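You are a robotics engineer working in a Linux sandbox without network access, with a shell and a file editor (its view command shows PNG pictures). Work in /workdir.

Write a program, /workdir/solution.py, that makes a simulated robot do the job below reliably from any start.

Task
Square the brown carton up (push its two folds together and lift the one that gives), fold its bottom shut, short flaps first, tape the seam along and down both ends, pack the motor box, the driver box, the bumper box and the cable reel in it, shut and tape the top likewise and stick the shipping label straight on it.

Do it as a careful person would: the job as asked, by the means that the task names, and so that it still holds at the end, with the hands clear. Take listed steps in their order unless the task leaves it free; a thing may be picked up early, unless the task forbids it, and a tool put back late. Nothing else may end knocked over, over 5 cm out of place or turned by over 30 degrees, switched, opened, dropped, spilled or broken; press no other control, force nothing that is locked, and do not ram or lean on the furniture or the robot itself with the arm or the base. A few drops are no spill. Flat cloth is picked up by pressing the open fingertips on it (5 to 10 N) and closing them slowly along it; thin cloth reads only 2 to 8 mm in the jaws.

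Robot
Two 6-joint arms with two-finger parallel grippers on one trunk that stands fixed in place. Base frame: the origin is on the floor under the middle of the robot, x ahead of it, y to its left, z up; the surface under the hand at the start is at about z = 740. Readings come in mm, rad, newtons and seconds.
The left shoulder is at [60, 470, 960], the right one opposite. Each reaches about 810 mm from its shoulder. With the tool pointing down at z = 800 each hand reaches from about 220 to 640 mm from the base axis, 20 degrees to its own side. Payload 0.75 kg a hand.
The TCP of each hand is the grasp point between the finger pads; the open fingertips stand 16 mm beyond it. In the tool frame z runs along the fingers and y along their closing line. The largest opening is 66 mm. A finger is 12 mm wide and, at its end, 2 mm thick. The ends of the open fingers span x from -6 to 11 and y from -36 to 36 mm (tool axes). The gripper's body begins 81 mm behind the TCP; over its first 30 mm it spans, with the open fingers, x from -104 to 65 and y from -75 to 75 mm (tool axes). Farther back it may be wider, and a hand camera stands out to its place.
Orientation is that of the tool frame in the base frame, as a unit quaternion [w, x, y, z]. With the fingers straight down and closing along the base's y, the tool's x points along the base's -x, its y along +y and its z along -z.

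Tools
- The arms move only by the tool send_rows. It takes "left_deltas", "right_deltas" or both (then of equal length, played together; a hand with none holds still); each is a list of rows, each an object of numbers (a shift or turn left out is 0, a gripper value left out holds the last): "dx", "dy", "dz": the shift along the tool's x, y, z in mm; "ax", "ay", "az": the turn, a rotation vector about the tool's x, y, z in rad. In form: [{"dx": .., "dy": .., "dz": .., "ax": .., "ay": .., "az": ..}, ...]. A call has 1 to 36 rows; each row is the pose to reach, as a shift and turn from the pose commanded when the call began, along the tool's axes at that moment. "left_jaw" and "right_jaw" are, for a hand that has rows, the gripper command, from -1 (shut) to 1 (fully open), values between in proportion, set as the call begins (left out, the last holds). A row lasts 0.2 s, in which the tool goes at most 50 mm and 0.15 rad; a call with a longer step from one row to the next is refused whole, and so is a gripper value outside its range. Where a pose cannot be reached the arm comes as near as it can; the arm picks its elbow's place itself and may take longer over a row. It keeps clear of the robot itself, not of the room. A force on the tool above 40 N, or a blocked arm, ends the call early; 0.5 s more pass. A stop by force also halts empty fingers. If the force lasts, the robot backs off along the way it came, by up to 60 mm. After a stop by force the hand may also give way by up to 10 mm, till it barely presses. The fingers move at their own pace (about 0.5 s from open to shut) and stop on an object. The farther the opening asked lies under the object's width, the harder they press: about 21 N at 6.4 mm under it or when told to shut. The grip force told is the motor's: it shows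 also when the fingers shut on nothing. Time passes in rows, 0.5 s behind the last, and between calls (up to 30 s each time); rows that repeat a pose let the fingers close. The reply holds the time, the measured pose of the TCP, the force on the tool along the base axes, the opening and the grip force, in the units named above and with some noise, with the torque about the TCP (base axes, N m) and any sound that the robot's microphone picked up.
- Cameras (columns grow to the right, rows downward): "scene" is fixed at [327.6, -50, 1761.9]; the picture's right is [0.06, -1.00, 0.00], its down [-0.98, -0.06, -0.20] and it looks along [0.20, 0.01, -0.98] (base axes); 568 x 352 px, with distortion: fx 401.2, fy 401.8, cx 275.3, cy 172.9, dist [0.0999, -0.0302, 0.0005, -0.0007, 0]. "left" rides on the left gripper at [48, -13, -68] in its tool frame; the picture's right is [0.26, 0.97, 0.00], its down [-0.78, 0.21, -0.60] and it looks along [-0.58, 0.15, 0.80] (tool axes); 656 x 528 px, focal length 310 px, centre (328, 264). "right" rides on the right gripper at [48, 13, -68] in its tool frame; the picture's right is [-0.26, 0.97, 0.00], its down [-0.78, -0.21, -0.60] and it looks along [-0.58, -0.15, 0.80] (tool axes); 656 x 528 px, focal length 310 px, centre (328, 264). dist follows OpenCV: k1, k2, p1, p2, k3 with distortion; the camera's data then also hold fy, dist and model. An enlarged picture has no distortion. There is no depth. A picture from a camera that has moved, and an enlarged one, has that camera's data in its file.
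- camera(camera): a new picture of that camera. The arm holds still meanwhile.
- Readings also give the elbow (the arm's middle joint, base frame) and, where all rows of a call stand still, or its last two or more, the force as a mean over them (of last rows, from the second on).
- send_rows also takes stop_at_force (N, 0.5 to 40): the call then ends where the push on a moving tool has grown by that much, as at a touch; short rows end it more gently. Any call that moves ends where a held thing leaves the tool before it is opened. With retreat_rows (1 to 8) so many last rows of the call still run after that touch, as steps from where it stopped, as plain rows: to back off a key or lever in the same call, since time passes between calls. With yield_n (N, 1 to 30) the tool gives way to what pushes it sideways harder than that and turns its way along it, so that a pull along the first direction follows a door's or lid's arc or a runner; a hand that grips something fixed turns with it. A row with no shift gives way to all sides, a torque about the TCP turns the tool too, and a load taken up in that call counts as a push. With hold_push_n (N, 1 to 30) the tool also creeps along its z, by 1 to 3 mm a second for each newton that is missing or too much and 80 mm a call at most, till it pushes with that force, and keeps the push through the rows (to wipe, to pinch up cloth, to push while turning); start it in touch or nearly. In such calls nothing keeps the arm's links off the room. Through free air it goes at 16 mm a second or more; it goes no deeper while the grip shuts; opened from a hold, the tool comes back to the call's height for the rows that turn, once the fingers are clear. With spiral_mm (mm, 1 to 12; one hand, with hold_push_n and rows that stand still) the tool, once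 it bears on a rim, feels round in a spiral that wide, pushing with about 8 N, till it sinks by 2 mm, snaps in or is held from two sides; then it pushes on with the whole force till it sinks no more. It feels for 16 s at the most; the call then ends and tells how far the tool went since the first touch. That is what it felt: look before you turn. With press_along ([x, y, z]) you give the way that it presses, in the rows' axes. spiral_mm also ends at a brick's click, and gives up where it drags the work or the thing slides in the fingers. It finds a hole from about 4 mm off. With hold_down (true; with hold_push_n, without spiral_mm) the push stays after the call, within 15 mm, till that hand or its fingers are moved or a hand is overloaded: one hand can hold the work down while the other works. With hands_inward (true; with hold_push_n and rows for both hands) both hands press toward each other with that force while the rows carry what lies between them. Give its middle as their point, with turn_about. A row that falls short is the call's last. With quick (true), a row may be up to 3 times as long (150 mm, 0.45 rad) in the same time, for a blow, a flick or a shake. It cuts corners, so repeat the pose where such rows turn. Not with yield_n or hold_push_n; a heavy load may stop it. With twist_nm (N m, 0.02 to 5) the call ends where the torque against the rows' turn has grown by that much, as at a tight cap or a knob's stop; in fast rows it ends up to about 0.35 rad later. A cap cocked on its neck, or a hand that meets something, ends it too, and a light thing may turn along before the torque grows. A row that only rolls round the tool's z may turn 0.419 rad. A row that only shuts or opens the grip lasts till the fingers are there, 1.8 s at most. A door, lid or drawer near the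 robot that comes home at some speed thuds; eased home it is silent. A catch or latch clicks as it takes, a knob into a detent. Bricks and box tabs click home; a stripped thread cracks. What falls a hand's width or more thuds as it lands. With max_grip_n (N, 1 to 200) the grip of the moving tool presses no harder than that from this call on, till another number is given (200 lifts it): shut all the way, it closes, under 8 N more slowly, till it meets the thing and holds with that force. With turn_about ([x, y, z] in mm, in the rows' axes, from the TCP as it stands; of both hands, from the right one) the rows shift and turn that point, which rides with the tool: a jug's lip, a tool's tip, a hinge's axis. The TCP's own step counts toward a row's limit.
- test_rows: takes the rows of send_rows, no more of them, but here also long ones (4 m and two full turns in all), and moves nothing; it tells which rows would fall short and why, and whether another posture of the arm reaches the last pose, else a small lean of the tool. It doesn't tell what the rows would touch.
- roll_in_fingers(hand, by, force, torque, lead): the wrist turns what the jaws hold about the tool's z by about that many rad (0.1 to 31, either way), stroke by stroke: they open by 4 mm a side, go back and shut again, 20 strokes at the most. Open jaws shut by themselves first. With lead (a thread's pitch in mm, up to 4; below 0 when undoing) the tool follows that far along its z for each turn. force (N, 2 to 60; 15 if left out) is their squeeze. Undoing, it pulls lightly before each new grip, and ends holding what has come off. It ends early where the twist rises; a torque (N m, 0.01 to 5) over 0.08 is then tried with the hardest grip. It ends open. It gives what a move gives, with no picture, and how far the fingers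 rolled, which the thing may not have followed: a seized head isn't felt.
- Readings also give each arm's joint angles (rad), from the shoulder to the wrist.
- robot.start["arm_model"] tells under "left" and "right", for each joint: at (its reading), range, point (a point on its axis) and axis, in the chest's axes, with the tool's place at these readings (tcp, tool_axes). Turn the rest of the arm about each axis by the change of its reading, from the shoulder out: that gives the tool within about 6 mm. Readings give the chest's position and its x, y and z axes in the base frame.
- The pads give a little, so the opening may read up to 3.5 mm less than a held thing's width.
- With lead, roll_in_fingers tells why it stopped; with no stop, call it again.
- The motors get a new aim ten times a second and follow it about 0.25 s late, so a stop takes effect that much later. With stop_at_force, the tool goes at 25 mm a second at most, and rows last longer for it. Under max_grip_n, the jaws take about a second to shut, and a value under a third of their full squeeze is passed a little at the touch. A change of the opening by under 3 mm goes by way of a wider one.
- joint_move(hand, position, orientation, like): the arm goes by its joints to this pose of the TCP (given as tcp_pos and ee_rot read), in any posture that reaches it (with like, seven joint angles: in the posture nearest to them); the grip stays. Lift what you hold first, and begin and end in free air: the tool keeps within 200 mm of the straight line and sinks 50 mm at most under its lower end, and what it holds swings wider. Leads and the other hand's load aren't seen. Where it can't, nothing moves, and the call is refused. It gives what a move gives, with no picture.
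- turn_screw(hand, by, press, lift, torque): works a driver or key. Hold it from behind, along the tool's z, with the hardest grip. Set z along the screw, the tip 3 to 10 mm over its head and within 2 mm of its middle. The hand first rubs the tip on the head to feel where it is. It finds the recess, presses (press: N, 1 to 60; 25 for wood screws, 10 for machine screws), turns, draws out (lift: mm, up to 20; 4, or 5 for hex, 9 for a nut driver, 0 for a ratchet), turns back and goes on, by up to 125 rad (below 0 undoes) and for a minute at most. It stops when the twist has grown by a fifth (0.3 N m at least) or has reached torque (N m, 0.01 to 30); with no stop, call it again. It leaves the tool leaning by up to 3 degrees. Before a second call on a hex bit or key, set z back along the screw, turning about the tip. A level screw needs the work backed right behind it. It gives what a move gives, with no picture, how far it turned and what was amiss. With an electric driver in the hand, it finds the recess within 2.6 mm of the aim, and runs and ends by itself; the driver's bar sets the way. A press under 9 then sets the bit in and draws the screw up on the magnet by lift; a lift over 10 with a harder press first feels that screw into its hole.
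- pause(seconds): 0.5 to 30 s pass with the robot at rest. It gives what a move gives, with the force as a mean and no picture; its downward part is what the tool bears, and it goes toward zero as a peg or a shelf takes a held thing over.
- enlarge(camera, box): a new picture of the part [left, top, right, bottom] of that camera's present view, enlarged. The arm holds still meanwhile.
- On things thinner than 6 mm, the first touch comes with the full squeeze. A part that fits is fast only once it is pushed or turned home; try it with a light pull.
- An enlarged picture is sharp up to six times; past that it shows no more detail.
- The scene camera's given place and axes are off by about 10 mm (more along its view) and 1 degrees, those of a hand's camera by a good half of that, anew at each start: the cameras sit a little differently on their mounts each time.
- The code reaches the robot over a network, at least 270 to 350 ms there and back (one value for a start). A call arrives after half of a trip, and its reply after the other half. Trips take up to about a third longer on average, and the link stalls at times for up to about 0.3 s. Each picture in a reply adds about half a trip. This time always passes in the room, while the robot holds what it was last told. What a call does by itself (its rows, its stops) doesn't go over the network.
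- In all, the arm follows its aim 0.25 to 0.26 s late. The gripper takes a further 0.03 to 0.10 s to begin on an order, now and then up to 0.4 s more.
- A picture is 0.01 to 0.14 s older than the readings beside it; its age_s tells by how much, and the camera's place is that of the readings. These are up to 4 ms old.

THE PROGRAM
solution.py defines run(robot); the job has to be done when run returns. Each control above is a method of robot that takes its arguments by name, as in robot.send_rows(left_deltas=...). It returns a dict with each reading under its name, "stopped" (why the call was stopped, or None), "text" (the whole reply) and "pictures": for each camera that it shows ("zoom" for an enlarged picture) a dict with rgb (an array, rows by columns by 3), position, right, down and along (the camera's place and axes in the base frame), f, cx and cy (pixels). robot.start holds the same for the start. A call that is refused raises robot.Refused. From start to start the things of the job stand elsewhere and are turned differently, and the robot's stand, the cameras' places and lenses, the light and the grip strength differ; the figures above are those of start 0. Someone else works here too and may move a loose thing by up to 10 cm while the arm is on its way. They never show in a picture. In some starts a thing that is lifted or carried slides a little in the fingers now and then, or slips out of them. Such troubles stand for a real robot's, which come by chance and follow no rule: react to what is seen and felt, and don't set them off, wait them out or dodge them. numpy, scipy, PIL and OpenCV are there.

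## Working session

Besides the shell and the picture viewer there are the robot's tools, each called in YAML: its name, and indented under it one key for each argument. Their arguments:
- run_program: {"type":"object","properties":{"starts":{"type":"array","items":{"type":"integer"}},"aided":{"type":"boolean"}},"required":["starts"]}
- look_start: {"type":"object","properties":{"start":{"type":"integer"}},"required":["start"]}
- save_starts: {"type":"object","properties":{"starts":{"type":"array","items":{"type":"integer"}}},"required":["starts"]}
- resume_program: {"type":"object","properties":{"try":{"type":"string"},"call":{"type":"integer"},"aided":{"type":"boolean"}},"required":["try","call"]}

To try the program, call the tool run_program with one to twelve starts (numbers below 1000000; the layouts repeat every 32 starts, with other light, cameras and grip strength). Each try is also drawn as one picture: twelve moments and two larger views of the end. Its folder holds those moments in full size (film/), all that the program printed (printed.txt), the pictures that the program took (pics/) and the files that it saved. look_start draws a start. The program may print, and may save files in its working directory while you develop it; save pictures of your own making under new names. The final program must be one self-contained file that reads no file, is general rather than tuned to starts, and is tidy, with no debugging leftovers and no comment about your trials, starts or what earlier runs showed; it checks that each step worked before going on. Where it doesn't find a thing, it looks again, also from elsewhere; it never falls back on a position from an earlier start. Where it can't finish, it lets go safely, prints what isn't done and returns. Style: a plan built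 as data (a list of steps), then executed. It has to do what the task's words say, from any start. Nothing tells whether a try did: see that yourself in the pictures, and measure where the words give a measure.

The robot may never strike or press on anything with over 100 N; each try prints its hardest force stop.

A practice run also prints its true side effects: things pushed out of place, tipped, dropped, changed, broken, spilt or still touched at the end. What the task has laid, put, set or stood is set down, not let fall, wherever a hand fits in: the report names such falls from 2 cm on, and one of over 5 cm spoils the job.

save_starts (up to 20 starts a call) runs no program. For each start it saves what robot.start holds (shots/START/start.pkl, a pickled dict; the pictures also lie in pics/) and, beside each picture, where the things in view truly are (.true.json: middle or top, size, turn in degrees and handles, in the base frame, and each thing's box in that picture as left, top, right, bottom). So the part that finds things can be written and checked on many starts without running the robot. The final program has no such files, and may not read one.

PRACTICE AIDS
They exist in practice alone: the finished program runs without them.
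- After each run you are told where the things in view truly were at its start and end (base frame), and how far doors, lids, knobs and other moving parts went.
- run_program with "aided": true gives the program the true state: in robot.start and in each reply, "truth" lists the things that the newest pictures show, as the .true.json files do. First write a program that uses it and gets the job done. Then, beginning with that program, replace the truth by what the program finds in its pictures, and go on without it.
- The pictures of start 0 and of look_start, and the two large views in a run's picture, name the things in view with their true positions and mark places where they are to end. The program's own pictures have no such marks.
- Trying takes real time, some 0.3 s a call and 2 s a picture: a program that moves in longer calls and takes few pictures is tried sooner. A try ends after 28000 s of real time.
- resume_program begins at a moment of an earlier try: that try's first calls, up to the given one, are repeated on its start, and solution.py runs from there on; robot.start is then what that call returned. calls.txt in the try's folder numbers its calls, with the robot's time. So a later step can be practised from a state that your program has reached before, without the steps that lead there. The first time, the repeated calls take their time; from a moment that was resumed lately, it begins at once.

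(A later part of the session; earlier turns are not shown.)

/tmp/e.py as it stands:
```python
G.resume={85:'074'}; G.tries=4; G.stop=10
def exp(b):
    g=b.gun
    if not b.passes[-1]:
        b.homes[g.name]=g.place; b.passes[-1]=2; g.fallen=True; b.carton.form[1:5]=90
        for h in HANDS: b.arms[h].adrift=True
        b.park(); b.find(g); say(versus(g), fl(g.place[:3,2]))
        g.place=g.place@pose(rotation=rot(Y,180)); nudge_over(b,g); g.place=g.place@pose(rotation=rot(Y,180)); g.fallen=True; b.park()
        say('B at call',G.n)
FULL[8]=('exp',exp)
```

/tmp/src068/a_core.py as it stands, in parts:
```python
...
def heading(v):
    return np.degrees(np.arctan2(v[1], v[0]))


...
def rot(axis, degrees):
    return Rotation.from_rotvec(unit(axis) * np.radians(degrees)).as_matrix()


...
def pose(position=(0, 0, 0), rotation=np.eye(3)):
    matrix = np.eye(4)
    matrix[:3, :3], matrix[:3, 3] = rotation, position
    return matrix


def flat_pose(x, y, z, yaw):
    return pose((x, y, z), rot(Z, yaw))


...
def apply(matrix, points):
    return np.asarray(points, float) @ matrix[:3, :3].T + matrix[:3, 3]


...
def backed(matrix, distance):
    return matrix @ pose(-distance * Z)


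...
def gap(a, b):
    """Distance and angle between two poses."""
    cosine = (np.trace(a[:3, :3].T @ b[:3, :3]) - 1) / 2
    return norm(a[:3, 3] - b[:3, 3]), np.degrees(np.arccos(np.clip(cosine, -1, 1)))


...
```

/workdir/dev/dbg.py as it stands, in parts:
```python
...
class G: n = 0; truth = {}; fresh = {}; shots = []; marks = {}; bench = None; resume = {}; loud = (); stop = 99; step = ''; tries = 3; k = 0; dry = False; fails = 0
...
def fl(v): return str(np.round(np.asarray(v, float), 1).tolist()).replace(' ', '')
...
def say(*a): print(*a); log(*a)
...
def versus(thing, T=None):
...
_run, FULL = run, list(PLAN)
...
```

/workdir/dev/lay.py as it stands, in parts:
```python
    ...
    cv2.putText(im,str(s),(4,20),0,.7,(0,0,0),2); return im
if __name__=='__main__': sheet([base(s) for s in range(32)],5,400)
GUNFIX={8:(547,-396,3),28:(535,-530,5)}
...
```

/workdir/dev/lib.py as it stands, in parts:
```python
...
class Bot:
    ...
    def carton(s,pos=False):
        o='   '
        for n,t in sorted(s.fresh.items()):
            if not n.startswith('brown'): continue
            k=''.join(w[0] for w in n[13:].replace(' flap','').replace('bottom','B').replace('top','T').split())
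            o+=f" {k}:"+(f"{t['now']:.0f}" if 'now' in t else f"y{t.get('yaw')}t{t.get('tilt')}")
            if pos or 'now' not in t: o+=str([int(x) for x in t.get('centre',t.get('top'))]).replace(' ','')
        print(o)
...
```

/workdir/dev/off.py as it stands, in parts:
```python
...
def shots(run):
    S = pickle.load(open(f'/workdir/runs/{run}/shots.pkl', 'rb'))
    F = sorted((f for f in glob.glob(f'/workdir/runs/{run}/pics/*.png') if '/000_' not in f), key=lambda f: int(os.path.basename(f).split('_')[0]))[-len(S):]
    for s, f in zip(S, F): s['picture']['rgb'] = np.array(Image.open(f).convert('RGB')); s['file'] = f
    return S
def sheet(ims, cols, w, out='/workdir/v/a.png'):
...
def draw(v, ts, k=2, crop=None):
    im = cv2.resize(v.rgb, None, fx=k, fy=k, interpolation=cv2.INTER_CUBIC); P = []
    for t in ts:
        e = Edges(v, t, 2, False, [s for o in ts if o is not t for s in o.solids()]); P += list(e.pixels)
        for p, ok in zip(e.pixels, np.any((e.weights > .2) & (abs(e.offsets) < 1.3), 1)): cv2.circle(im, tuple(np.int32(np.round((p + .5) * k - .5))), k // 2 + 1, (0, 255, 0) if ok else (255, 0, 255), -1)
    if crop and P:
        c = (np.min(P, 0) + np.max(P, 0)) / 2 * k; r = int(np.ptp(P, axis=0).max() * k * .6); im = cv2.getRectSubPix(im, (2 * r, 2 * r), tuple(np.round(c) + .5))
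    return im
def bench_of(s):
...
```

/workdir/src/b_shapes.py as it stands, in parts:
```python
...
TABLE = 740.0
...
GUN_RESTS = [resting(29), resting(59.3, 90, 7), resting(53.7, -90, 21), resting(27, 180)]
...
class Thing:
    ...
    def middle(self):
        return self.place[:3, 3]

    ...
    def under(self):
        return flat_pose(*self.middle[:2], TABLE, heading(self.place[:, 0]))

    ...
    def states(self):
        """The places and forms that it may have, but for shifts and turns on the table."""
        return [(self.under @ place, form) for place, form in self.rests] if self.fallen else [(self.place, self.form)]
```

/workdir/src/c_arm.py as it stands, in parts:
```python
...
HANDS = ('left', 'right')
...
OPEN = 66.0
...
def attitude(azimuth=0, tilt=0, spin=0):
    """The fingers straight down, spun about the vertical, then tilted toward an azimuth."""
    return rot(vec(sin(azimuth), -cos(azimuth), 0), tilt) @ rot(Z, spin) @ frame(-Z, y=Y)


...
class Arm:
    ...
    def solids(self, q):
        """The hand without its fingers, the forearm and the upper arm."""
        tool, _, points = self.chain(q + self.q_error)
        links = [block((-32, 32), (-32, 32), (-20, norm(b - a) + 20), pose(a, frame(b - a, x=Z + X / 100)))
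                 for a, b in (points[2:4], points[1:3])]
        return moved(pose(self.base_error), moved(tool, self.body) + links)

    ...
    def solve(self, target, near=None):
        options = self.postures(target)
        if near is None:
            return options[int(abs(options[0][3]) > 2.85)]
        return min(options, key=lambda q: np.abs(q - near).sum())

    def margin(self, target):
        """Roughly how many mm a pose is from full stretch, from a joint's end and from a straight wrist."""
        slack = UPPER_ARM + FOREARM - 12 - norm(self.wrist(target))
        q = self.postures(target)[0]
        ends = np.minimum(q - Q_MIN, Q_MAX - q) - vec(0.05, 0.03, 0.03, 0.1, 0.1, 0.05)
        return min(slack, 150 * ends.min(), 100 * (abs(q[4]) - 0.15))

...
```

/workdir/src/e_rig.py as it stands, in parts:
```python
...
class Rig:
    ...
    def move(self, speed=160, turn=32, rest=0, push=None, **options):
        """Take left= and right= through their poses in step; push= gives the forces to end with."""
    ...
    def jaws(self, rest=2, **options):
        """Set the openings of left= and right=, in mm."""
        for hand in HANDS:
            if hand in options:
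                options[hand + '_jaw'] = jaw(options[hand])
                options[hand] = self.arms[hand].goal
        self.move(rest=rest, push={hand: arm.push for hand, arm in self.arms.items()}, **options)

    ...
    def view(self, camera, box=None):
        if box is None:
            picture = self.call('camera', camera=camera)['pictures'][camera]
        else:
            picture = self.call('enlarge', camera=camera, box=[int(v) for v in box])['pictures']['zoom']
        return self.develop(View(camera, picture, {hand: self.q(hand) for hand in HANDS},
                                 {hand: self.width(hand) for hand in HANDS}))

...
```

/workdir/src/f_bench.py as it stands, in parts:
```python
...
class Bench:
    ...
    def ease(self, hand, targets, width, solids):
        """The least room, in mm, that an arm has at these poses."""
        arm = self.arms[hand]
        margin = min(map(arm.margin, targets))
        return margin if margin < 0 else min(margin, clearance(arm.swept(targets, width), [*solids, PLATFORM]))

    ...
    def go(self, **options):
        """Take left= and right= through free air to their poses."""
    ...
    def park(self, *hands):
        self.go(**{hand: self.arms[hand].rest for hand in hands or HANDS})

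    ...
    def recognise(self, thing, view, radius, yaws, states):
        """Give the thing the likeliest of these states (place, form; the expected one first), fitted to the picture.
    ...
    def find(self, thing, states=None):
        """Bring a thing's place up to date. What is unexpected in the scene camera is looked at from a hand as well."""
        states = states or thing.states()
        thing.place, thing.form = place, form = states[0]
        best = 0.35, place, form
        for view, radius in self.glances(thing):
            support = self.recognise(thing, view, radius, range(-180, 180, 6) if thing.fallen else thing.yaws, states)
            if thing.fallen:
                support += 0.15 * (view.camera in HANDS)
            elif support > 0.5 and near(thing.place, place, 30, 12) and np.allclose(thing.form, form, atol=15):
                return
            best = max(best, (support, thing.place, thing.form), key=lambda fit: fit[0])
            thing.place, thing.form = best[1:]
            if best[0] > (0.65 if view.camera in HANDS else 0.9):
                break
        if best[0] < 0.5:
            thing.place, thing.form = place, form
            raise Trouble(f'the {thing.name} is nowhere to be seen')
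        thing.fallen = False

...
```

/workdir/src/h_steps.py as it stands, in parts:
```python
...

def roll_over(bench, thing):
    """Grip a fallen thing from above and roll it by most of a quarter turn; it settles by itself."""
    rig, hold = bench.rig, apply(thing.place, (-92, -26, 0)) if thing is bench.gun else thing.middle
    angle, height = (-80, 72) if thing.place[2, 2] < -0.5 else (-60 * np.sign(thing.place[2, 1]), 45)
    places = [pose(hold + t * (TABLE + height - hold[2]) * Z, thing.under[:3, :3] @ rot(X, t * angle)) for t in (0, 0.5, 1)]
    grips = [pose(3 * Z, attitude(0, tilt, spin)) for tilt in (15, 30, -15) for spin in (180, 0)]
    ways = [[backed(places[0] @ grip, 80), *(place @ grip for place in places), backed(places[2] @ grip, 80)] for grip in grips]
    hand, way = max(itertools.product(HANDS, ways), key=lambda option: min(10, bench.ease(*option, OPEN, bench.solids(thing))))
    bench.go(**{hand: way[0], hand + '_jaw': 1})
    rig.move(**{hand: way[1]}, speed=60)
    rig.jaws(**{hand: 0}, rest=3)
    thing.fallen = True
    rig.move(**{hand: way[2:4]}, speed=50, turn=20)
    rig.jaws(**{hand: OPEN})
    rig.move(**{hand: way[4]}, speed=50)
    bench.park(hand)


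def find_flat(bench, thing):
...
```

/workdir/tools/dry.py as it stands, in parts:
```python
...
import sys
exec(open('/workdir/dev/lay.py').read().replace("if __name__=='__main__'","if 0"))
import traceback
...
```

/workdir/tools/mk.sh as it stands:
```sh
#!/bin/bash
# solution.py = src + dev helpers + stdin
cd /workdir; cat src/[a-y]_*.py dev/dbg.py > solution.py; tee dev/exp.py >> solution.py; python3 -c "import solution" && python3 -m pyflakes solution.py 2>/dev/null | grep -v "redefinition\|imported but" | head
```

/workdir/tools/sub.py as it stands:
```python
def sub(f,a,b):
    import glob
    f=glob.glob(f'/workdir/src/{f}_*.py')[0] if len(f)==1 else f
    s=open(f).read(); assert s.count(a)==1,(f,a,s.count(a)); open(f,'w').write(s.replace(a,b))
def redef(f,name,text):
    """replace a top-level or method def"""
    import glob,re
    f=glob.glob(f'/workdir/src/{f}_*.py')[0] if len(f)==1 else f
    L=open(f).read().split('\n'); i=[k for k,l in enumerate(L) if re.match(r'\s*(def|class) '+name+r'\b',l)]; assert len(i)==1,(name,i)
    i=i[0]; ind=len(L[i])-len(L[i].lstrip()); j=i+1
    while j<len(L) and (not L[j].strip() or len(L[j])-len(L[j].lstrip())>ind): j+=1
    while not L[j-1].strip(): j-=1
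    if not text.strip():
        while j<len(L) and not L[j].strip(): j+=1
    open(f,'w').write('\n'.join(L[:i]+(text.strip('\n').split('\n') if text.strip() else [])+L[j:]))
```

```bash
cd /workdir; grep -v "PIC\|overlook\|withdraw\|find_flat\|exp:" runs/077_start85/log.txt | cut -c1-120  | head -70
```

```text
== 8 exp call 170 t=402
   SEEN scene 0.59 tape gun [583,-596,799] ERR [-1.4,0.8,-0.6] yaw -1 tilt 90
   SEEN scene 0.56 tape gun [583,-596,799] ERR [-1.3,0.8,-0.6] yaw -1 tilt 90
   SEEN right 0.62 tape gun [585,-594,799] ERR [0.8,2.6,-0.6] yaw -1 tilt 90
tape gun [585,-594,799] ERR [0.8,2.6,-0.6] yaw -1 tilt 90 [0.4,-0.9,0.0]
  [181 t=676] roll_over:1309 |r [467,-646,833] e[-1.3,0.7,-2.0] F[-1,2,1] w66
  [182 t=678] roll_over:1310 |r [505,-631,765] e[0.4,-1.2,-0.7] F[-4,2,3] w66
  [183 t=680] roll_over:1311 |r [507,-632,766] e[2.4,-2.2,0.3] F[-5,2,3] w34
  [184 t=684] roll_over:1313 |r [503,-631,781] e[-2.6,1.3,-5.4] F[-7,5,-1] w34
  [185 t=686] roll_over:1314 |r [505,-632,784] e[-0.6,0.1,-2.0] F[-5,4,1] w66
  [186 t=688] roll_over:1315 |r [493,-702,819] e[-0.3,1.3,-2.6] F[-8,9,1] w66
  [187 t=695] roll_over:1316 |r [250,-581,1081] e[-0.7,-0.5,1.2] F[3,-2,4] w66
B at call 187
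== 9 leave the tape gun in its place call 187 t=695
  [188 t=696] at_home:1804 |r [250,-580,1081] e[-0.7,-0.1,1.0] F[3,-3,3] w66
   SEEN scene 0.16 tape gun [492,-680,799] ERR [75.8,13.1,18.4] yaw 42 tilt 176
   SEEN scene -0.07 tape gun [373,-87,769] ERR [-25.4,609.0,2.0] yaw -2 tilt 176
   SEEN right 0.37 tape gun [431,-629,767] ERR [-0.7,1.5,0.0] yaw -0 tilt 176
   SEEN left 0.55 tape gun [437,-581,767] ERR [7.3,47.8,0.0] yaw 3 tilt 176
  [199 t=722] roll_over:1309 |r [385,-637,847] e[-0.8,-0.5,-0.2] F[1,-2,2] w66
   STOPPED 200 roll_over:1310 stopped in row 7 (right hand): the force on the tool passed its limit at 45 N (the reading
  [200 t=724] roll_over:1310 |r [395,-657,809] e[0.0,0.0,0.0] F[1,0,4] w66
FAILED a move was stopped: stopped in row 7 (right hand): the force on the tool passed its limit at 45 N (the readings a
== 9 leave the tape gun in its place call 206 t=735
  [207 t=736] at_home:1804 |r [251,-580,1081] e[0.5,0.4,1.3] F[0,0,-2] w66
   SEEN scene 0.03 tape gun [458,-646,767] ERR [36.0,61.8,0.0] yaw 42 tilt 176
   SEEN scene -0.31 tape gun [372,-83,767] ERR [-27.8,554.7,0.0] yaw -25 tilt 176
   SEEN right 0.41 tape gun [441,-639,767] ERR [0.7,0.1,0.0] yaw -1 tilt 176
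   SEEN left 0.57 tape gun [444,-575,767] ERR [3.7,64.1,0.0] yaw 0 tilt 176
  [218 t=759] roll_over:1309 |r [393,-634,847] e[-0.6,-1.1,-0.3] F[1,-2,2] w66
   STOPPED 219 roll_over:1310 stopped in row 7 (right hand): the force on the tool passed its limit at 44 N (the reading
  [219 t=761] roll_over:1310 |r [403,-650,813] e[0.0,0.0,0.0] F[0,0,3] w66
FAILED a move was stopped: stopped in row 7 (right hand): the force on the tool passed its limit at 44 N (the readings a
== 9 leave the tape gun in its place call 225 t=773
  [226 t=775] at_home:1804 |r [251,-579,1082] e[0.1,0.6,1.6] F[0,1,-3] w66
   SEEN scene -0.03 tape gun [482,-665,767] ERR [45.8,51.5,0.0] yaw -43 tilt 176
   SEEN scene -0.25 tape gun [371,-88,767] ERR [-37.6,558.9,0.0] yaw -22 tilt 176
   SEEN right 0.44 tape gun [451,-648,767] ERR [-0.7,1.1,0.0] yaw -2 tilt 176
   SEEN left 0.56 tape gun [454,-575,767] ERR [5.8,72.0,0.0] yaw 5 tilt 176
  [237 t=797] roll_over:1309 |r [407,-637,846] e[-2.4,-0.7,-1.7] F[-5,1,2] w66
   STOPPED 238 roll_over:1310 stopped in row 7 (right hand): the force on the tool passed its limit at 43 N (the reading
  [238 t=800] roll_over:1310 |r [420,-654,814] e[0.0,0.0,0.0] F[-2,2,3] w66
FAILED a move was stopped: stopped in row 7 (right hand): the force on the tool passed its limit at 43 N (the readings a
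stopped at 9 call 244
```

```bash
cd /workdir && grep "PIC" runs/077_start85/log.txt | sed -n 4,10p; python3 - <<'E'
exec(open('/workdir/dev/off.py').read())
S=shots('077_start85'); ims=[]
for k in (4,8,9):
    b,v=bench_of(S[k-1]); g=b.gun
    if k>4: g.place=flat_pose(431,-629,767,74)
    g.fallen=True; print(b.recognise(g,v,100,range(-180,180,6),g.states()),g.middle); ims.append(draw(v,[g],2)[:640])
sheet(ims,2,800)
E
```

```text
   PIC 4 n=179 right overlook:946
   PIC 5 n=189 scene find_flat:1322
   PIC 6 n=191 scene find_flat:1322
   PIC 7 n=192 scene find_flat:1322
   PIC 8 n=194 right overlook:946
   PIC 9 n=197 left overlook:946
   PIC 10 n=208 scene find_flat:1322
0.7227118644067796 [ 584.8 -594.1  799.3]
0.3520547945205479 [ 431.2 -629.   767. ]
0.5599999999999999 [ 435.  -633.5  767. ]
```

View /workdir/v/a.png

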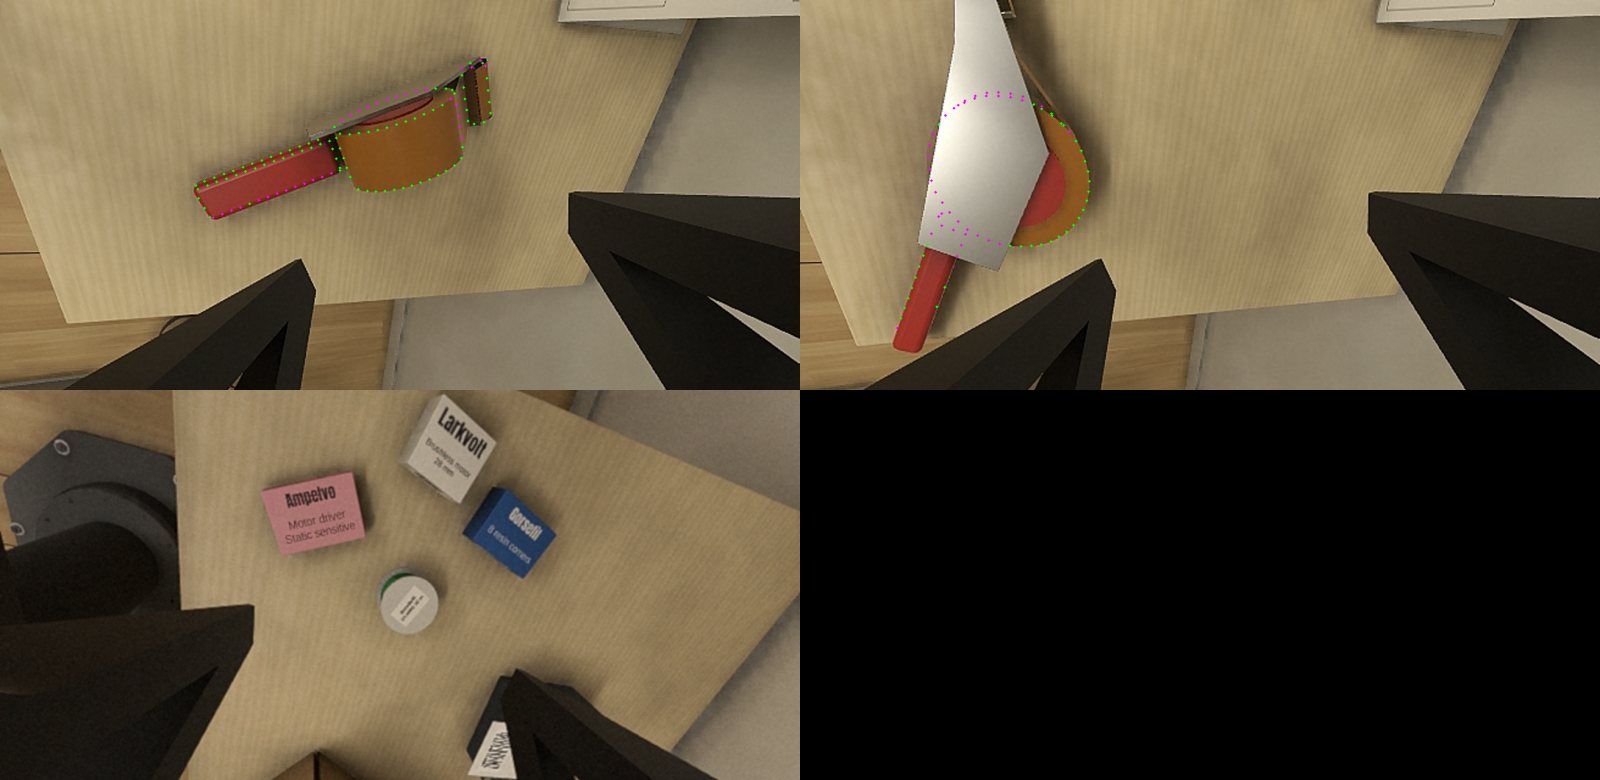

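```bash
cd /workdir && python3 - <<'E'
exec(open('tools/sub.py').read())
redef('h','roll_over','''
def roll_over(bench, thing):
    """Grip a fallen thing from above and roll it by most of a quarter turn. It settles a little farther on."""
    rig, hold = bench.rig, apply(thing.place, (-92, -26, 0)) if thing is bench.gun else thing.middle
    angle, height = (-80, 72) if thing.place[2, 2] < -0.5 else (-60 * np.sign(thing.place[2, 1]), 45)
    places = [pose(hold + t * (TABLE + height - hold[2]) * Z, thing.under[:3, :3] @ rot(X, t * angle)) for t in (0, 0.5, 1)]
    places += [pose(-14 * np.sign(angle) * thing.under[:3, 1] + 5 * Z) @ place for place in places[1::-1]]
    ways = [[place @ pose(3 * Z, attitude(0, tilt, spin)) for place in places] for tilt in (15, 30, -15) for spin in (180, 0)]
    hand, way = max(itertools.product(HANDS, ways), key=lambda option: min(10, bench.ease(*option, OPEN, bench.solids(thing))))
    bench.go(**{hand: backed(way[0], 80), hand + '_jaw': 1})
    rig.move(**{hand: way[0]}, speed=60)
    rig.jaws(**{hand: 0}, rest=3)
    thing.fallen = True
    rig.move(**{hand: way[1:3]}, speed=50, turn=20)
    rig.jaws(**{hand: OPEN})
    rig.move(**{hand: [*way[3:], backed(way[-1], 80)]}, speed=60)
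    bench.park(hand)
''')
sub('f','''            if thing.fallen:
                support += 0.15 * (view.camera in HANDS)
''','''            if view.camera in HANDS and gap(view.place, thing.place)[0] > 600:
                support = 0
            elif thing.fallen:
                support += 0.2 * (view.camera in HANDS)
''')
E
tools/mk.sh <<'E'
G.resume={85:'074'}; G.tries=3; G.stop=10
def exp(b):
    g=b.gun
    if not b.passes[-1]:
        b.homes[g.name]=g.place; b.passes[-1]=2; g.fallen=True; b.carton.form[1:5]=90
        for h in HANDS: b.arms[h].adrift=True
        b.park(); b.find(g); say(versus(g), fl(g.place[:3,2]))
        g.place=pose(apply(g.place,(-92,-26,0)),g.place[:3,:3]@rot(X,180))@pose((92,26,0)); roll_over(b,g)
        say('B at call',G.n)
FULL[8]=('exp',exp)
E
```

```text
(no output)
```

resume_program:
  try: "074_start85"
  call: 263
  aided: true

```text
start 85: the program ran to its end; ended at 874 s after 86 calls; force stops 0; side effects: none; picture: runs/078_start85/film.png
truly, at the start (base frame, mm): brown carton middle [406.0, -153.0, 742.0], turned -61.0 degrees; motor box middle [339.0, 78.0, 759.0], turned -15.0 degrees; brown carton inside top [369.0, -174.0, 818.0], turned -61.0 degrees; driver box middle [386.0, 276.0, 751.0], turned 25.0 degrees; bumper box middle [614.0, -43.0, 756.0], turned 69.0 degrees; cable reel middle [448.0, 54.0, 757.0], turned 92.0 degrees; shipping label middle [646.0, 94.0, 815.0], turned -90.0 degrees; brown carton left bottom flap middle [317.0, -163.0, 748.0], turned to 0.0 degrees (shut 90.0, open 0.0); brown carton left wall middle [389.0, -123.0, 748.0], turned to 2.0 degrees (shut 90.0, open 0.0); brown carton front bottom flap middle [331.0, -196.0, 742.0], turned to 0.0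 degrees (shut 90.0, open 0.0); brown carton left top flap middle [461.0, -82.0, 748.0], turned to 0.0 degrees (shut 90.0, open 0.0); brown carton front top flap middle [481.0, -111.0, 742.0], turned to 0.0 degrees (shut 90.0, open 0.0); brown carton back bottom flap middle [405.0, -326.0, 751.0], turned to 0.0 degrees (shut 90.0, open 0.0); brown carton back wall middle [480.0, -284.0, 751.0], turned to 178.0 degrees (shut 90.0, open 0.0); brown carton back top flap middle [555.0, -241.0, 751.0], turned to 0.0 degrees (shut 90.0, open 0.0); label feeder middle [672.0, 94.0, 777.0], turned -90.0 degrees
truly, at the end (base frame, mm): brown carton middle [511.0, -52.0, 864.0], turned 141.0 degrees; motor box middle [478.0, 344.0, 759.0], turned -17.0 degrees; brown carton inside top [463.0, -112.0, 906.0], turned 141.0 degrees; driver box middle [386.0, 276.0, 751.0], turned 25.0 degrees; bumper box middle [557.0, 301.0, 756.0], turned -19.0 degrees; cable reel middle [479.0, 222.0, 757.0], turned 64.0 degrees; shipping label middle [646.0, 94.0, 815.0], turned -90.0 degrees
truly, parts that move: brown carton left bottom flap turns from 90 (shut) to 0 (open) degrees: 0 at the start, 0 to 90 on the way, 90 at the end; brown carton left wall turns from 90 (shut) to 0 (open) degrees: 2 at the start, 2 to 87.5 on the way, 87.5 at the end; brown carton front bottom flap turns from 90 (shut) to 0 (open) degrees: 0 at the start, 0 to 90.3 on the way, 90.3 at the end; brown carton left top flap turns from 90 (shut) to 0 (open) degrees: 0 at the start, 0 to 0 on the way, -0 at the end; brown carton front top flap turns from 90 (shut) to 0 (open) degrees: 0 at the start, 0 to 2 on the way, 2 at the end; brown carton back bottom flap turns from 90 (shut) to 0 (open) degrees: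 0 at the start, 0 to 90.2 on the way, 90.2 at the end; brown carton back wall turns from 90 (shut) to 0 (open) degrees: 178 at the start, 92.5 to 178 on the way, 92.5 at the end; brown carton back top flap turns from 90 (shut) to 0 (open) degrees: 0 at the start, -0.1 to 0 on the way, -0.1 at the end
```

```bash
cd /workdir; grep "SEEN\|FAIL\|STOP\|HEARD\|HOLD\|==\|TEXT" runs/078_start85/log.txt | cut -c1-120  | head -50
```

```text
== 8 exp call 170 t=402
   SEEN scene 0.59 tape gun [583,-596,799] ERR [-1.4,0.8,-0.6] yaw -1 tilt 90
   SEEN scene 0.56 tape gun [583,-596,799] ERR [-1.3,0.8,-0.6] yaw -1 tilt 90
   SEEN right 0.63 tape gun [585,-593,799] ERR [1.2,3.5,-0.6] yaw -1 tilt 90
== 9 leave the tape gun in its place call 187 t=696
   SEEN scene -0.09 tape gun [595,-636,769]
   SEEN scene -0.09 tape gun [509,-735,799]
   SEEN right 0.41 tape gun [602,-633,767]
   SEEN left 0.64 tape gun [587,-585,769]
   SEEN left 0.56 tape gun [592,-598,769]
   SEEN right 0.20 tape gun [470,105,799]
   SEEN right -0.04 tape gun [587,-597,767]
   SEEN right 0.51 tape gun [601,-635,767]
   TEXT 214 roll_over:1315 right hand out of reach, approached as far as the arm can: row 9 (row 9: joint 6 at its end (
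FAILED a move was stopped: out of reach
== 9 leave the tape gun in its place call 220 t=790
   SEEN scene 0.23 tape gun [604,-648,767]
   SEEN scene 0.17 tape gun [604,-648,767]
   SEEN right 0.52 tape gun [609,-642,767]
   TEXT 232 roll_over:1315 right hand out of reach, approached as far as the arm can: row 9 (row 9: joint 6 at its end (
FAILED a move was stopped: out of reach
== 9 leave the tape gun in its place call 238 t=832
   SEEN scene 0.18 tape gun [607,-653,767]
   SEEN scene 0.18 tape gun [607,-654,767]
   SEEN right 0.48 tape gun [612,-649,767]
   TEXT 250 roll_over:1315 right hand out of reach, approached as far as the arm can: row 8 (row 8: joint 6 at its end (
FAILED a move was stopped: out of reach
```

```bash
cd /workdir && python3 - <<'E'
exec(open('/workdir/dev/lay.py').read().replace("if __name__=='__main__'","if 0"))
G=[(*np.round(bench_of(s).gun.middle[:2]).astype(int).tolist(),int(heading(bench_of(s).gun.place[:,0]))) for s in range(32)]; print(G)
a=bench_of(0).arms['right']; rng=np.random.default_rng(0)
for name,rest,opts in (('C',1,[(-60,45)]),('C50',1,[(-50,42)]),('D',2,[(60,45)]),('B-',3,[(-80,72)]),('B+',3,[(80,85)]),('B+-',3,[(80,85),(-80,72)])):
  for tilts in ((15,30,-15),(15,30,-15,45,-30,0)):
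    R=[]; rng=np.random.default_rng(0)
    for x,y,h in G*3:
        U=flat_pose(x+rng.normal(20,30),y+rng.normal(0,30),TABLE,h+rng.normal(0,20)); P=U@GUN_RESTS[rest][0]; hold=apply(P,(-92,-26,0))
        R.append(max(min(a.margin(pose(hold+t*(TABLE+hh-hold[2])*Z,U[:3,:3]@rot(X,t*an))@pose(3*Z,attitude(0,tl,sp))) for t in np.linspace(0,1,7)) for an,hh in opts for tl in tilts for sp in (180,0)))
    print(name,len(tilts),np.mean(np.array(R)>-5).round(2),np.percentile(R,(5,20,50)))
E
```

```text
[(566, -527, -1), (525, -437, -17), (560, -592, -13), (486, -452, 5), (589, -498, 5), (479, -550, -13), (395, -648, 3), (453, -486, 13), (547, -396, 3), (525, -508, 7), (539, -499, 6), (465, -449, -9), (521, -525, 9), (585, -486, 0), (542, -548, 5), (500, -494, 15), (531, -516, -1), (467, -394, 15), (472, -503, 6), (507, -365, 29), (479, -439, 4), (557, -499, 31), (561, -408, 4), (526, -506, 9), (541, -552, 5), (519, -479, 29), (537, -447, 5), (487, -417, 19), (535, -530, 5), (540, -444, 8), (543, -564, 0), (497, -555, 6)]
C 3 1.0 [24.1 31.6 52.6]
C 6 1.0 [33.7 45.4 55.9]
C50 3 1.0 [30.2 39.3 61. ]
C50 6 1.0 [39.2 52.7 65. ]
D 3 0.98 [22.4 33.1 40.9]
D 6 1.0 [29.  43.1 54. ]
B- 3 0.98 [16.6 24.  36.4]
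B- 6 1.0 [27.9 35.9 48.3]
B+ 3 0.98 [ 8.5 19.8 30.2]
B+ 6 1.0 [24.4 39.2 49.6]
B+- 3 1.0 [31.5 37.1 50.4]
B+- 6 1.0 [38.9 49.8 53.5]
```

```bash
cd /workdir && python3 - <<'E'
exec(open('/workdir/dev/off.py').read())
np.set_printoptions(precision=2)
S=shots('078_start85'); s=[s for s in S if s['n']>220][0]; b,v=bench_of(s); thing=b.gun; a=b.arms['right']; print(thing.middle,heading(thing.place[:,0]))
hold=apply(thing.place,(-92,-26,0))
for angle,height in ((-80,72),(80,85)):
  places = [pose(hold + t * (TABLE + height - hold[2]) * Z, thing.under[:3, :3] @ rot(X, t * angle)) for t in np.linspace(0,1,5)]
  for tl in (15,30,45,-15):
    for sp in (180,0):
        w=[p@pose(3*Z,attitude(0,tl,sp)) for p in places]; print(angle,tl,sp,round(b.ease('right',w,OPEN,b.solids(thing))),*[a.solve(x)[3:] for x in w[::2]])
E
```

```text
[ 601.03 -635.24  769.  ] 28.7083379977814
-80 15 180 5 [0.28 0.85 1.87] [-1.89  0.2  -2.36] [-2.56  1.13 -1.75]
-80 15 0 5 [ 0.28  0.85 -1.27] [-1.89  0.2   0.78] [-2.56  1.13  1.39]
-80 30 180 -22 [0.69 0.75 1.46] [ 2.69  0.28 -0.77] [ 0.13 -1.17  1.57]
-80 30 0 -22 [ 0.69  0.75 -1.68] [2.69 0.28 2.37] [ 0.13 -1.17 -1.57]
-80 45 180 20 [1.12 0.81 1.04] [ 2.23  0.6  -0.45] [ 2.82  1.19 -1.42]
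-80 45 0 20 [ 1.12  0.81 -2.1 ] [2.23 0.6  2.69] [2.82 1.19 1.72]
-80 -15 180 -16 [-0.22  1.34  2.27] [-1.02  0.85 -3.11] [-1.78  1.25 -2.21]
-80 -15 0 33 [-0.22  1.34 -0.87] [-1.02  0.85  0.03] [-1.78  1.25  0.93]
80 15 180 -86 [0.28 0.85 1.87] [0.53 1.9  2.09] [0.98 2.34 2.43]
80 15 0 -86 [ 0.28  0.85 -1.27] [ 0.53  1.9  -1.05] [ 0.98  2.34 -0.71]
80 30 180 -52 [0.69 0.75 1.46] [0.71 1.67 1.99] [1.13 2.17 2.51]
80 30 0 -52 [ 0.69  0.75 -1.68] [ 0.71  1.67 -1.16] [ 1.13  2.17 -0.63]
80 45 180 -34 [1.12 0.81 1.04] [0.93 1.48 1.81] [1.25 1.99 2.55]
80 45 0 -34 [ 1.12  0.81 -2.1 ] [ 0.93  1.48 -1.33] [ 1.25  1.99 -0.59]
80 -15 180 -131 [-0.22  1.34  2.27] [0.12 2.13 2.02] [0.5  2.62 2.08]
80 -15 0 -131 [-0.22  1.34 -0.87] [ 0.12  2.13 -1.12] [ 0.5   2.62 -1.06]
```

```bash
cd /workdir && python3 - <<'E'
exec(open('tools/sub.py').read())
redef('h','roll_over','''
def roll_over(bench, thing):
    """Grip a fallen thing from above and roll it by most of a quarter turn. It settles a little farther on."""
    rig, hold = bench.rig, apply(thing.place, (-112, -26, 0)) if thing is bench.gun else thing.middle
    angle, height = (-80, 72) if thing.place[2, 2] < -0.5 else (-60 * np.sign(thing.place[2, 1]), 45)
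    there = [pose(hold + t * (TABLE + height - hold[2]) * Z, thing.under[:3, :3] @ rot(X, t * angle)) for t in np.linspace(0, 1, 9)]
    back = [pose(-14 * np.sign(angle) * thing.under[:3, 1] + 5 * Z) @ place for place in there[-4::-1]]
    ways = [[place @ pose(3 * Z, attitude(0, tilt, spin)) for place in there + back]
            for tilt in (-15, 0, 15, 30) for spin in (0, 180)]
    hand, way = max(itertools.product(HANDS, ways), key=lambda option: bench.ease(*option, OPEN, bench.solids(thing)))
    bench.go(**{hand: backed(way[0], 80), hand + '_jaw': 1})
    rig.move(**{hand: way[0]}, speed=60)
    rig.jaws(**{hand: 0}, rest=3)
    thing.fallen = True
    rig.move(**{hand: way[:len(there)]}, speed=50, turn=20)
    rig.jaws(**{hand: OPEN})
    rig.move(**{hand: [*way[len(there):], backed(way[-1], 80)]}, speed=60)
    bench.park(hand)
''')
E
cp dev/exp.py /tmp/e.py; sed -i 's/92,-26/112,-26/; s/(92,26/(112,26/' /tmp/e.py; tools/mk.sh < /tmp/e.py
```

```text
(no output)
```

resume_program:
  try: "074_start85"
  call: 263
  aided: true

```text
start 85: the program ran to its end; ended at 1221 s after 208 calls; force stops 0; side effects: spares gun on the floor; picture: runs/079_start85/film.png
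truly, at the start (base frame, mm): brown carton middle [406.0, -153.0, 742.0], turned -61.0 degrees; motor box middle [339.0, 78.0, 759.0], turned -15.0 degrees; brown carton inside top [369.0, -174.0, 818.0], turned -61.0 degrees; driver box middle [386.0, 276.0, 751.0], turned 25.0 degrees; bumper box middle [614.0, -43.0, 756.0], turned 69.0 degrees; cable reel middle [448.0, 54.0, 757.0], turned 92.0 degrees; shipping label middle [646.0, 94.0, 815.0], turned -90.0 degrees; brown carton left bottom flap middle [317.0, -163.0, 748.0], turned to 0.0 degrees (shut 90.0, open 0.0); brown carton left wall middle [389.0, -123.0, 748.0], turned to 2.0 degrees (shut 90.0, open 0.0); brown carton front bottom flap middle [331.0, -196.0, 742.0], turned to 0.0 degrees (shut 90.0, open 0.0); brown carton left top flap middle [461.0, -82.0, 748.0], turned to 0.0 degrees (shut 90.0, open 0.0); brown carton front top flap middle [481.0, -111.0, 742.0], turned to 0.0 degrees (shut 90.0, open 0.0); brown carton back bottom flap middle [405.0, -326.0, 751.0], turned to 0.0 degrees (shut 90.0, open 0.0); brown carton back wall middle [480.0, -284.0, 751.0], turned to 178.0 degrees (shut 90.0, open 0.0); brown carton back top flap middle [555.0, -241.0, 751.0], turned to 0.0 degrees (shut 90.0, open 0.0); label feeder middle [672.0, 94.0, 777.0], turned -90.0 degrees
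truly, at the end (base frame, mm): brown carton middle [511.0, -52.0, 864.0], turned 141.0 degrees; motor box middle [478.0, 344.0, 759.0], turned -17.0 degrees; brown carton inside top [463.0, -112.0, 906.0], turned 141.0 degrees; driver box middle [386.0, 276.0, 751.0], turned 25.0 degrees; bumper box middle [557.0, 301.0, 756.0], turned -19.0 degrees; cable reel middle [479.0, 222.0, 757.0], turned 64.0 degrees; shipping label middle [646.0, 94.0, 815.0], turned -90.0 degrees
truly, parts that move: brown carton left bottom flap turns from 90 (shut) to 0 (open) degrees: 0 at the start, 0 to 90 on the way, 90 at the end; brown carton left wall turns from 90 (shut) to 0 (open) degrees: 2 at the start, 2 to 87.5 on the way, 87.5 at the end; brown carton front bottom flap turns from 90 (shut) to 0 (open) degrees: 0 at the start, 0 to 90.3 on the way, 90.3 at the end; brown carton left top flap turns from 90 (shut) to 0 (open) degrees: 0 at the start, 0 to 0 on the way, -0 at the end; brown carton front top flap turns from 90 (shut) to 0 (open) degrees: 0 at the start, 0 to 2 on the way, 2 at the end; brown carton back bottom flap turns from 90 (shut) to 0 (open) degrees: 0 at the start, 0 to 90.2 on the way, 90.2 at the end; brown carton back wall turns from 90 (shut) to 0 (open) degrees: 178 at the start, 92.5 to 178 on the way, 92.5 at the end; brown carton back top flap turns from 90 (shut) to 0 (open) degrees: 0 at the start, -0.1 to 0 on the way, -0.1 at the end
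```

```bash
cd /workdir; grep "SEEN\|FAIL\|STOP\|HEARD\|HOLD\|==\|TEXT" runs/079_start85/log.txt | cut -c1-120  | head -50
```

```text
== 8 exp call 170 t=402
   SEEN scene 0.59 tape gun [583,-596,799] ERR [-1.4,0.8,-0.6] yaw -1 tilt 90
   SEEN scene 0.56 tape gun [583,-596,799] ERR [-1.3,0.8,-0.6] yaw -1 tilt 90
   SEEN right 0.65 tape gun [585,-594,799] ERR [1.1,2.6,-0.6] yaw -1 tilt 90
== 9 leave the tape gun in its place call 187 t=693
   SEEN scene -0.10 tape gun [595,-633,769]
   SEEN scene -0.14 tape gun [595,-633,769]
   SEEN right 0.44 tape gun [601,-631,767]
   SEEN left 0.51 tape gun [591,-592,769]
   SEEN left 0.59 tape gun [592,-597,769]
   SEEN right 0.16 tape gun [473,106,799]
   SEEN right -0.10 tape gun [586,-589,799]
   SEEN right 0.46 tape gun [603,-631,767]
   SEEN scene 0.15 tape gun [588,-638,767]
   SEEN scene -0.13 tape gun [586,-636,769]
   SEEN right 0.47 tape gun [593,-634,767]
   SEEN scene -0.07 tape gun [592,-643,767] ERR [11.0,7.6,0.0] yaw -1 tilt 176
   SEEN scene 0.02 tape gun [584,-648,767] ERR [3.2,3.3,0.0] yaw -3 tilt 176
   SEEN right 0.54 tape gun [585,-646,767] ERR [4.3,5.4,0.0] yaw -2 tilt 176
   SEEN scene -0.06 tape gun [632,-754,799]
   SEEN scene -0.02 tape gun [371,-87,767]
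   SEEN right 0.45 tape gun [606,-686,767]
FAILED the tape gun lies on the wrong side
== 9 leave the tape gun in its place call 264 t=900
   SEEN scene -0.03 tape gun [644,-794,799]
   SEEN scene -0.07 tape gun [371,-88,767]
   SEEN right 0.41 tape gun [613,-735,767]
   SEEN left 0.57 tape gun [608,-691,767]
   SEEN left 0.73 tape gun [609,-742,767]
   SEEN right 0.11 tape gun [473,107,799]
   SEEN right -0.18 tape gun [264,-258,799]
   SEEN right 0.51 tape gun [613,-732,767]
   SEEN scene -0.10 tape gun [621,-730,799]
   SEEN scene -0.10 tape gun [370,-89,767]
   SEEN right 0.29 tape gun [614,-783,769]
   SEEN left 0.71 tape gun [612,-805,767]
   SEEN left 0.60 tape gun [613,-796,767]
   SEEN right 0.31 tape gun [478,96,799]
   SEEN right -0.09 tape gun [353,-102,799]
   SEEN right 0.61 tape gun [612,-783,767]
   HEARD 322 thud, thud
   SEEN scene -0.17 tape gun [613,-778,794]
   SEEN scene -0.06 tape gun [375,-90,767]
   SEEN right -0.19 tape gun [622,-799,769]
   SEEN left -0.15 tape gun [613,-778,794]
   SEEN left -0.10 tape gun [-128,-1918,769]
   SEEN right 0.22 tape gun [495,88,799]
   SEEN right -0.08 tape gun [352,-103,799]
   SEEN right 0.06 tape gun [617,-786,799]
FAILED the tape gun is nowhere to be seen
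```

```bash
cd /workdir && grep "roll_over" runs/079_start85/log.txt | cut -c1-100 | sed -n 2,27p; ls runs/079_start85/film; python3 - <<'E'
exec(open('/workdir/dev/off.py').read())
S=shots('079_start85'); ims=[s['picture']['rgb'][:330] for s in S if s['camera']=='right' and s['by'].startswith('overlook')]
sheet([ims[i] for i in (0,1,5,6,7,8)],3,480)
E
```

```text
  [182 t=677] roll_over:1313 |r [486,-639,762] e[-0.6,-0.8,-0.7] F[-4,2,4] w66
  [183 t=679] roll_over:1314 |r [488,-639,761] e[1.6,-0.5,-1.8] F[-1,0,2] w34
  [184 t=683] roll_over:1316 |r [485,-640,781] e[-2.9,0.8,-5.3] F[-6,6,-1] w34
  [185 t=684] roll_over:1317 |r [487,-640,784] e[-1.0,0.8,-2.1] F[-5,6,2] w66
  [186 t=690] roll_over:1318 |r [456,-667,839] e[0.7,0.2,2.1] F[5,-4,-4] w66
  [187 t=693] roll_over:1319 |r [248,-580,1080] e[-2.0,-0.2,-0.1] F[2,-4,2] w66
  [211 t=763] roll_over:1312 |r [511,-655,849] e[0.7,-2.0,1.9] F[-9,3,0] w66
  [212 t=765] roll_over:1313 |r [493,-662,770] e[0.8,0.8,0.0] F[2,0,2] w66
  [213 t=767] roll_over:1314 |r [493,-662,769] e[0.5,0.9,-0.7] F[1,1,4] w22
  [214 t=773] roll_over:1316 |r [488,-661,807] e[-2.9,-0.6,-5.3] F[-5,0,1] w22
  [215 t=775] roll_over:1317 |r [490,-661,809] e[-1.4,-0.7,-3.5] F[-2,-1,-1] w66
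  [216 t=780] roll_over:1318 |r [504,-641,854] e[-0.0,-0.9,2.0] F[0,0,-4] w66
  [217 t=783] roll_over:1319 |r [250,-579,1080] e[-0.7,1.2,-0.3] F[4,-2,2] w66
  [225 t=800] roll_over:1312 |r [501,-657,848] e[0.2,-2.0,0.6] F[-8,2,1] w66
  [226 t=802] roll_over:1313 |r [482,-666,770] e[-0.1,-0.4,0.1] F[2,-1,2] w66
  [227 t=804] roll_over:1314 |r [482,-666,769] e[-0.4,-0.2,-0.8] F[-1,2,5] w22
  [228 t=810] roll_over:1316 |r [478,-663,808] e[-2.7,-0.4,-4.4] F[-5,0,0] w22
  [229 t=813] roll_over:1317 |r [478,-663,806] e[-2.9,-0.2,-6.0] F[0,-1,-2] w66
  [230 t=818] roll_over:1318 |r [494,-643,853] e[0.3,-0.3,1.1] F[-1,0,-4] w66
  [231 t=821] roll_over:1319 |r [251,-580,1080] e[0.1,0.1,0.1] F[4,-2,3] w66
  [239 t=836] roll_over:1312 |r [492,-667,846] e[0.1,-0.8,-1.3] F[-7,3,1] w66
  [240 t=839] roll_over:1313 |r [475,-675,770] e[0.6,0.4,0.2] F[1,0,2] w66
  [241 t=840] roll_over:1314 |r [474,-675,769] e[-0.3,0.5,-1.4] F[5,0,7] w22
  [242 t=846] roll_over:1316 |r [470,-673,807] e[-2.7,0.2,-5.2] F[-3,0,0] w22
  [243 t=848] roll_over:1317 |r [470,-673,807] e[-2.6,0.2,-5.8] F[0,0,-1] w66
  [244 t=854] roll_over:1318 |r [485,-654,853] e[-0.9,-0.7,1.0] F[-1,0,-3] w66
00_652s.png
01_695s.png
02_697s.png
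03_775s.png
04_786s.png
05_859s.png
06_904s.png
07_991s.png
08_1045s.png
09_1138s.png
10_1150s.png
11_1221s.png
```

View /workdir/v/a.png

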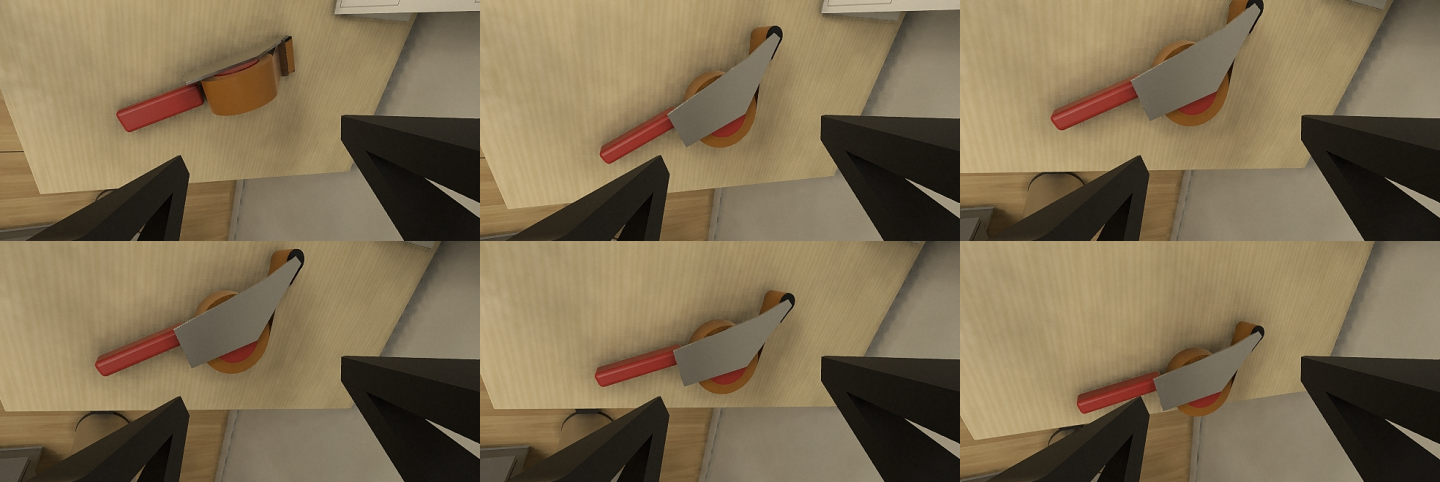

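```bash
cd /workdir && python3 - <<'E'
exec(open('/workdir/dev/off.py').read())
sheet([np.array(Image.open(f'runs/079_start85/film/{n}.png').convert('RGB'))[170:,340:] for n in ('03_775s','04_786s','05_859s')],3,420)
E
```

```text
(no output)
```

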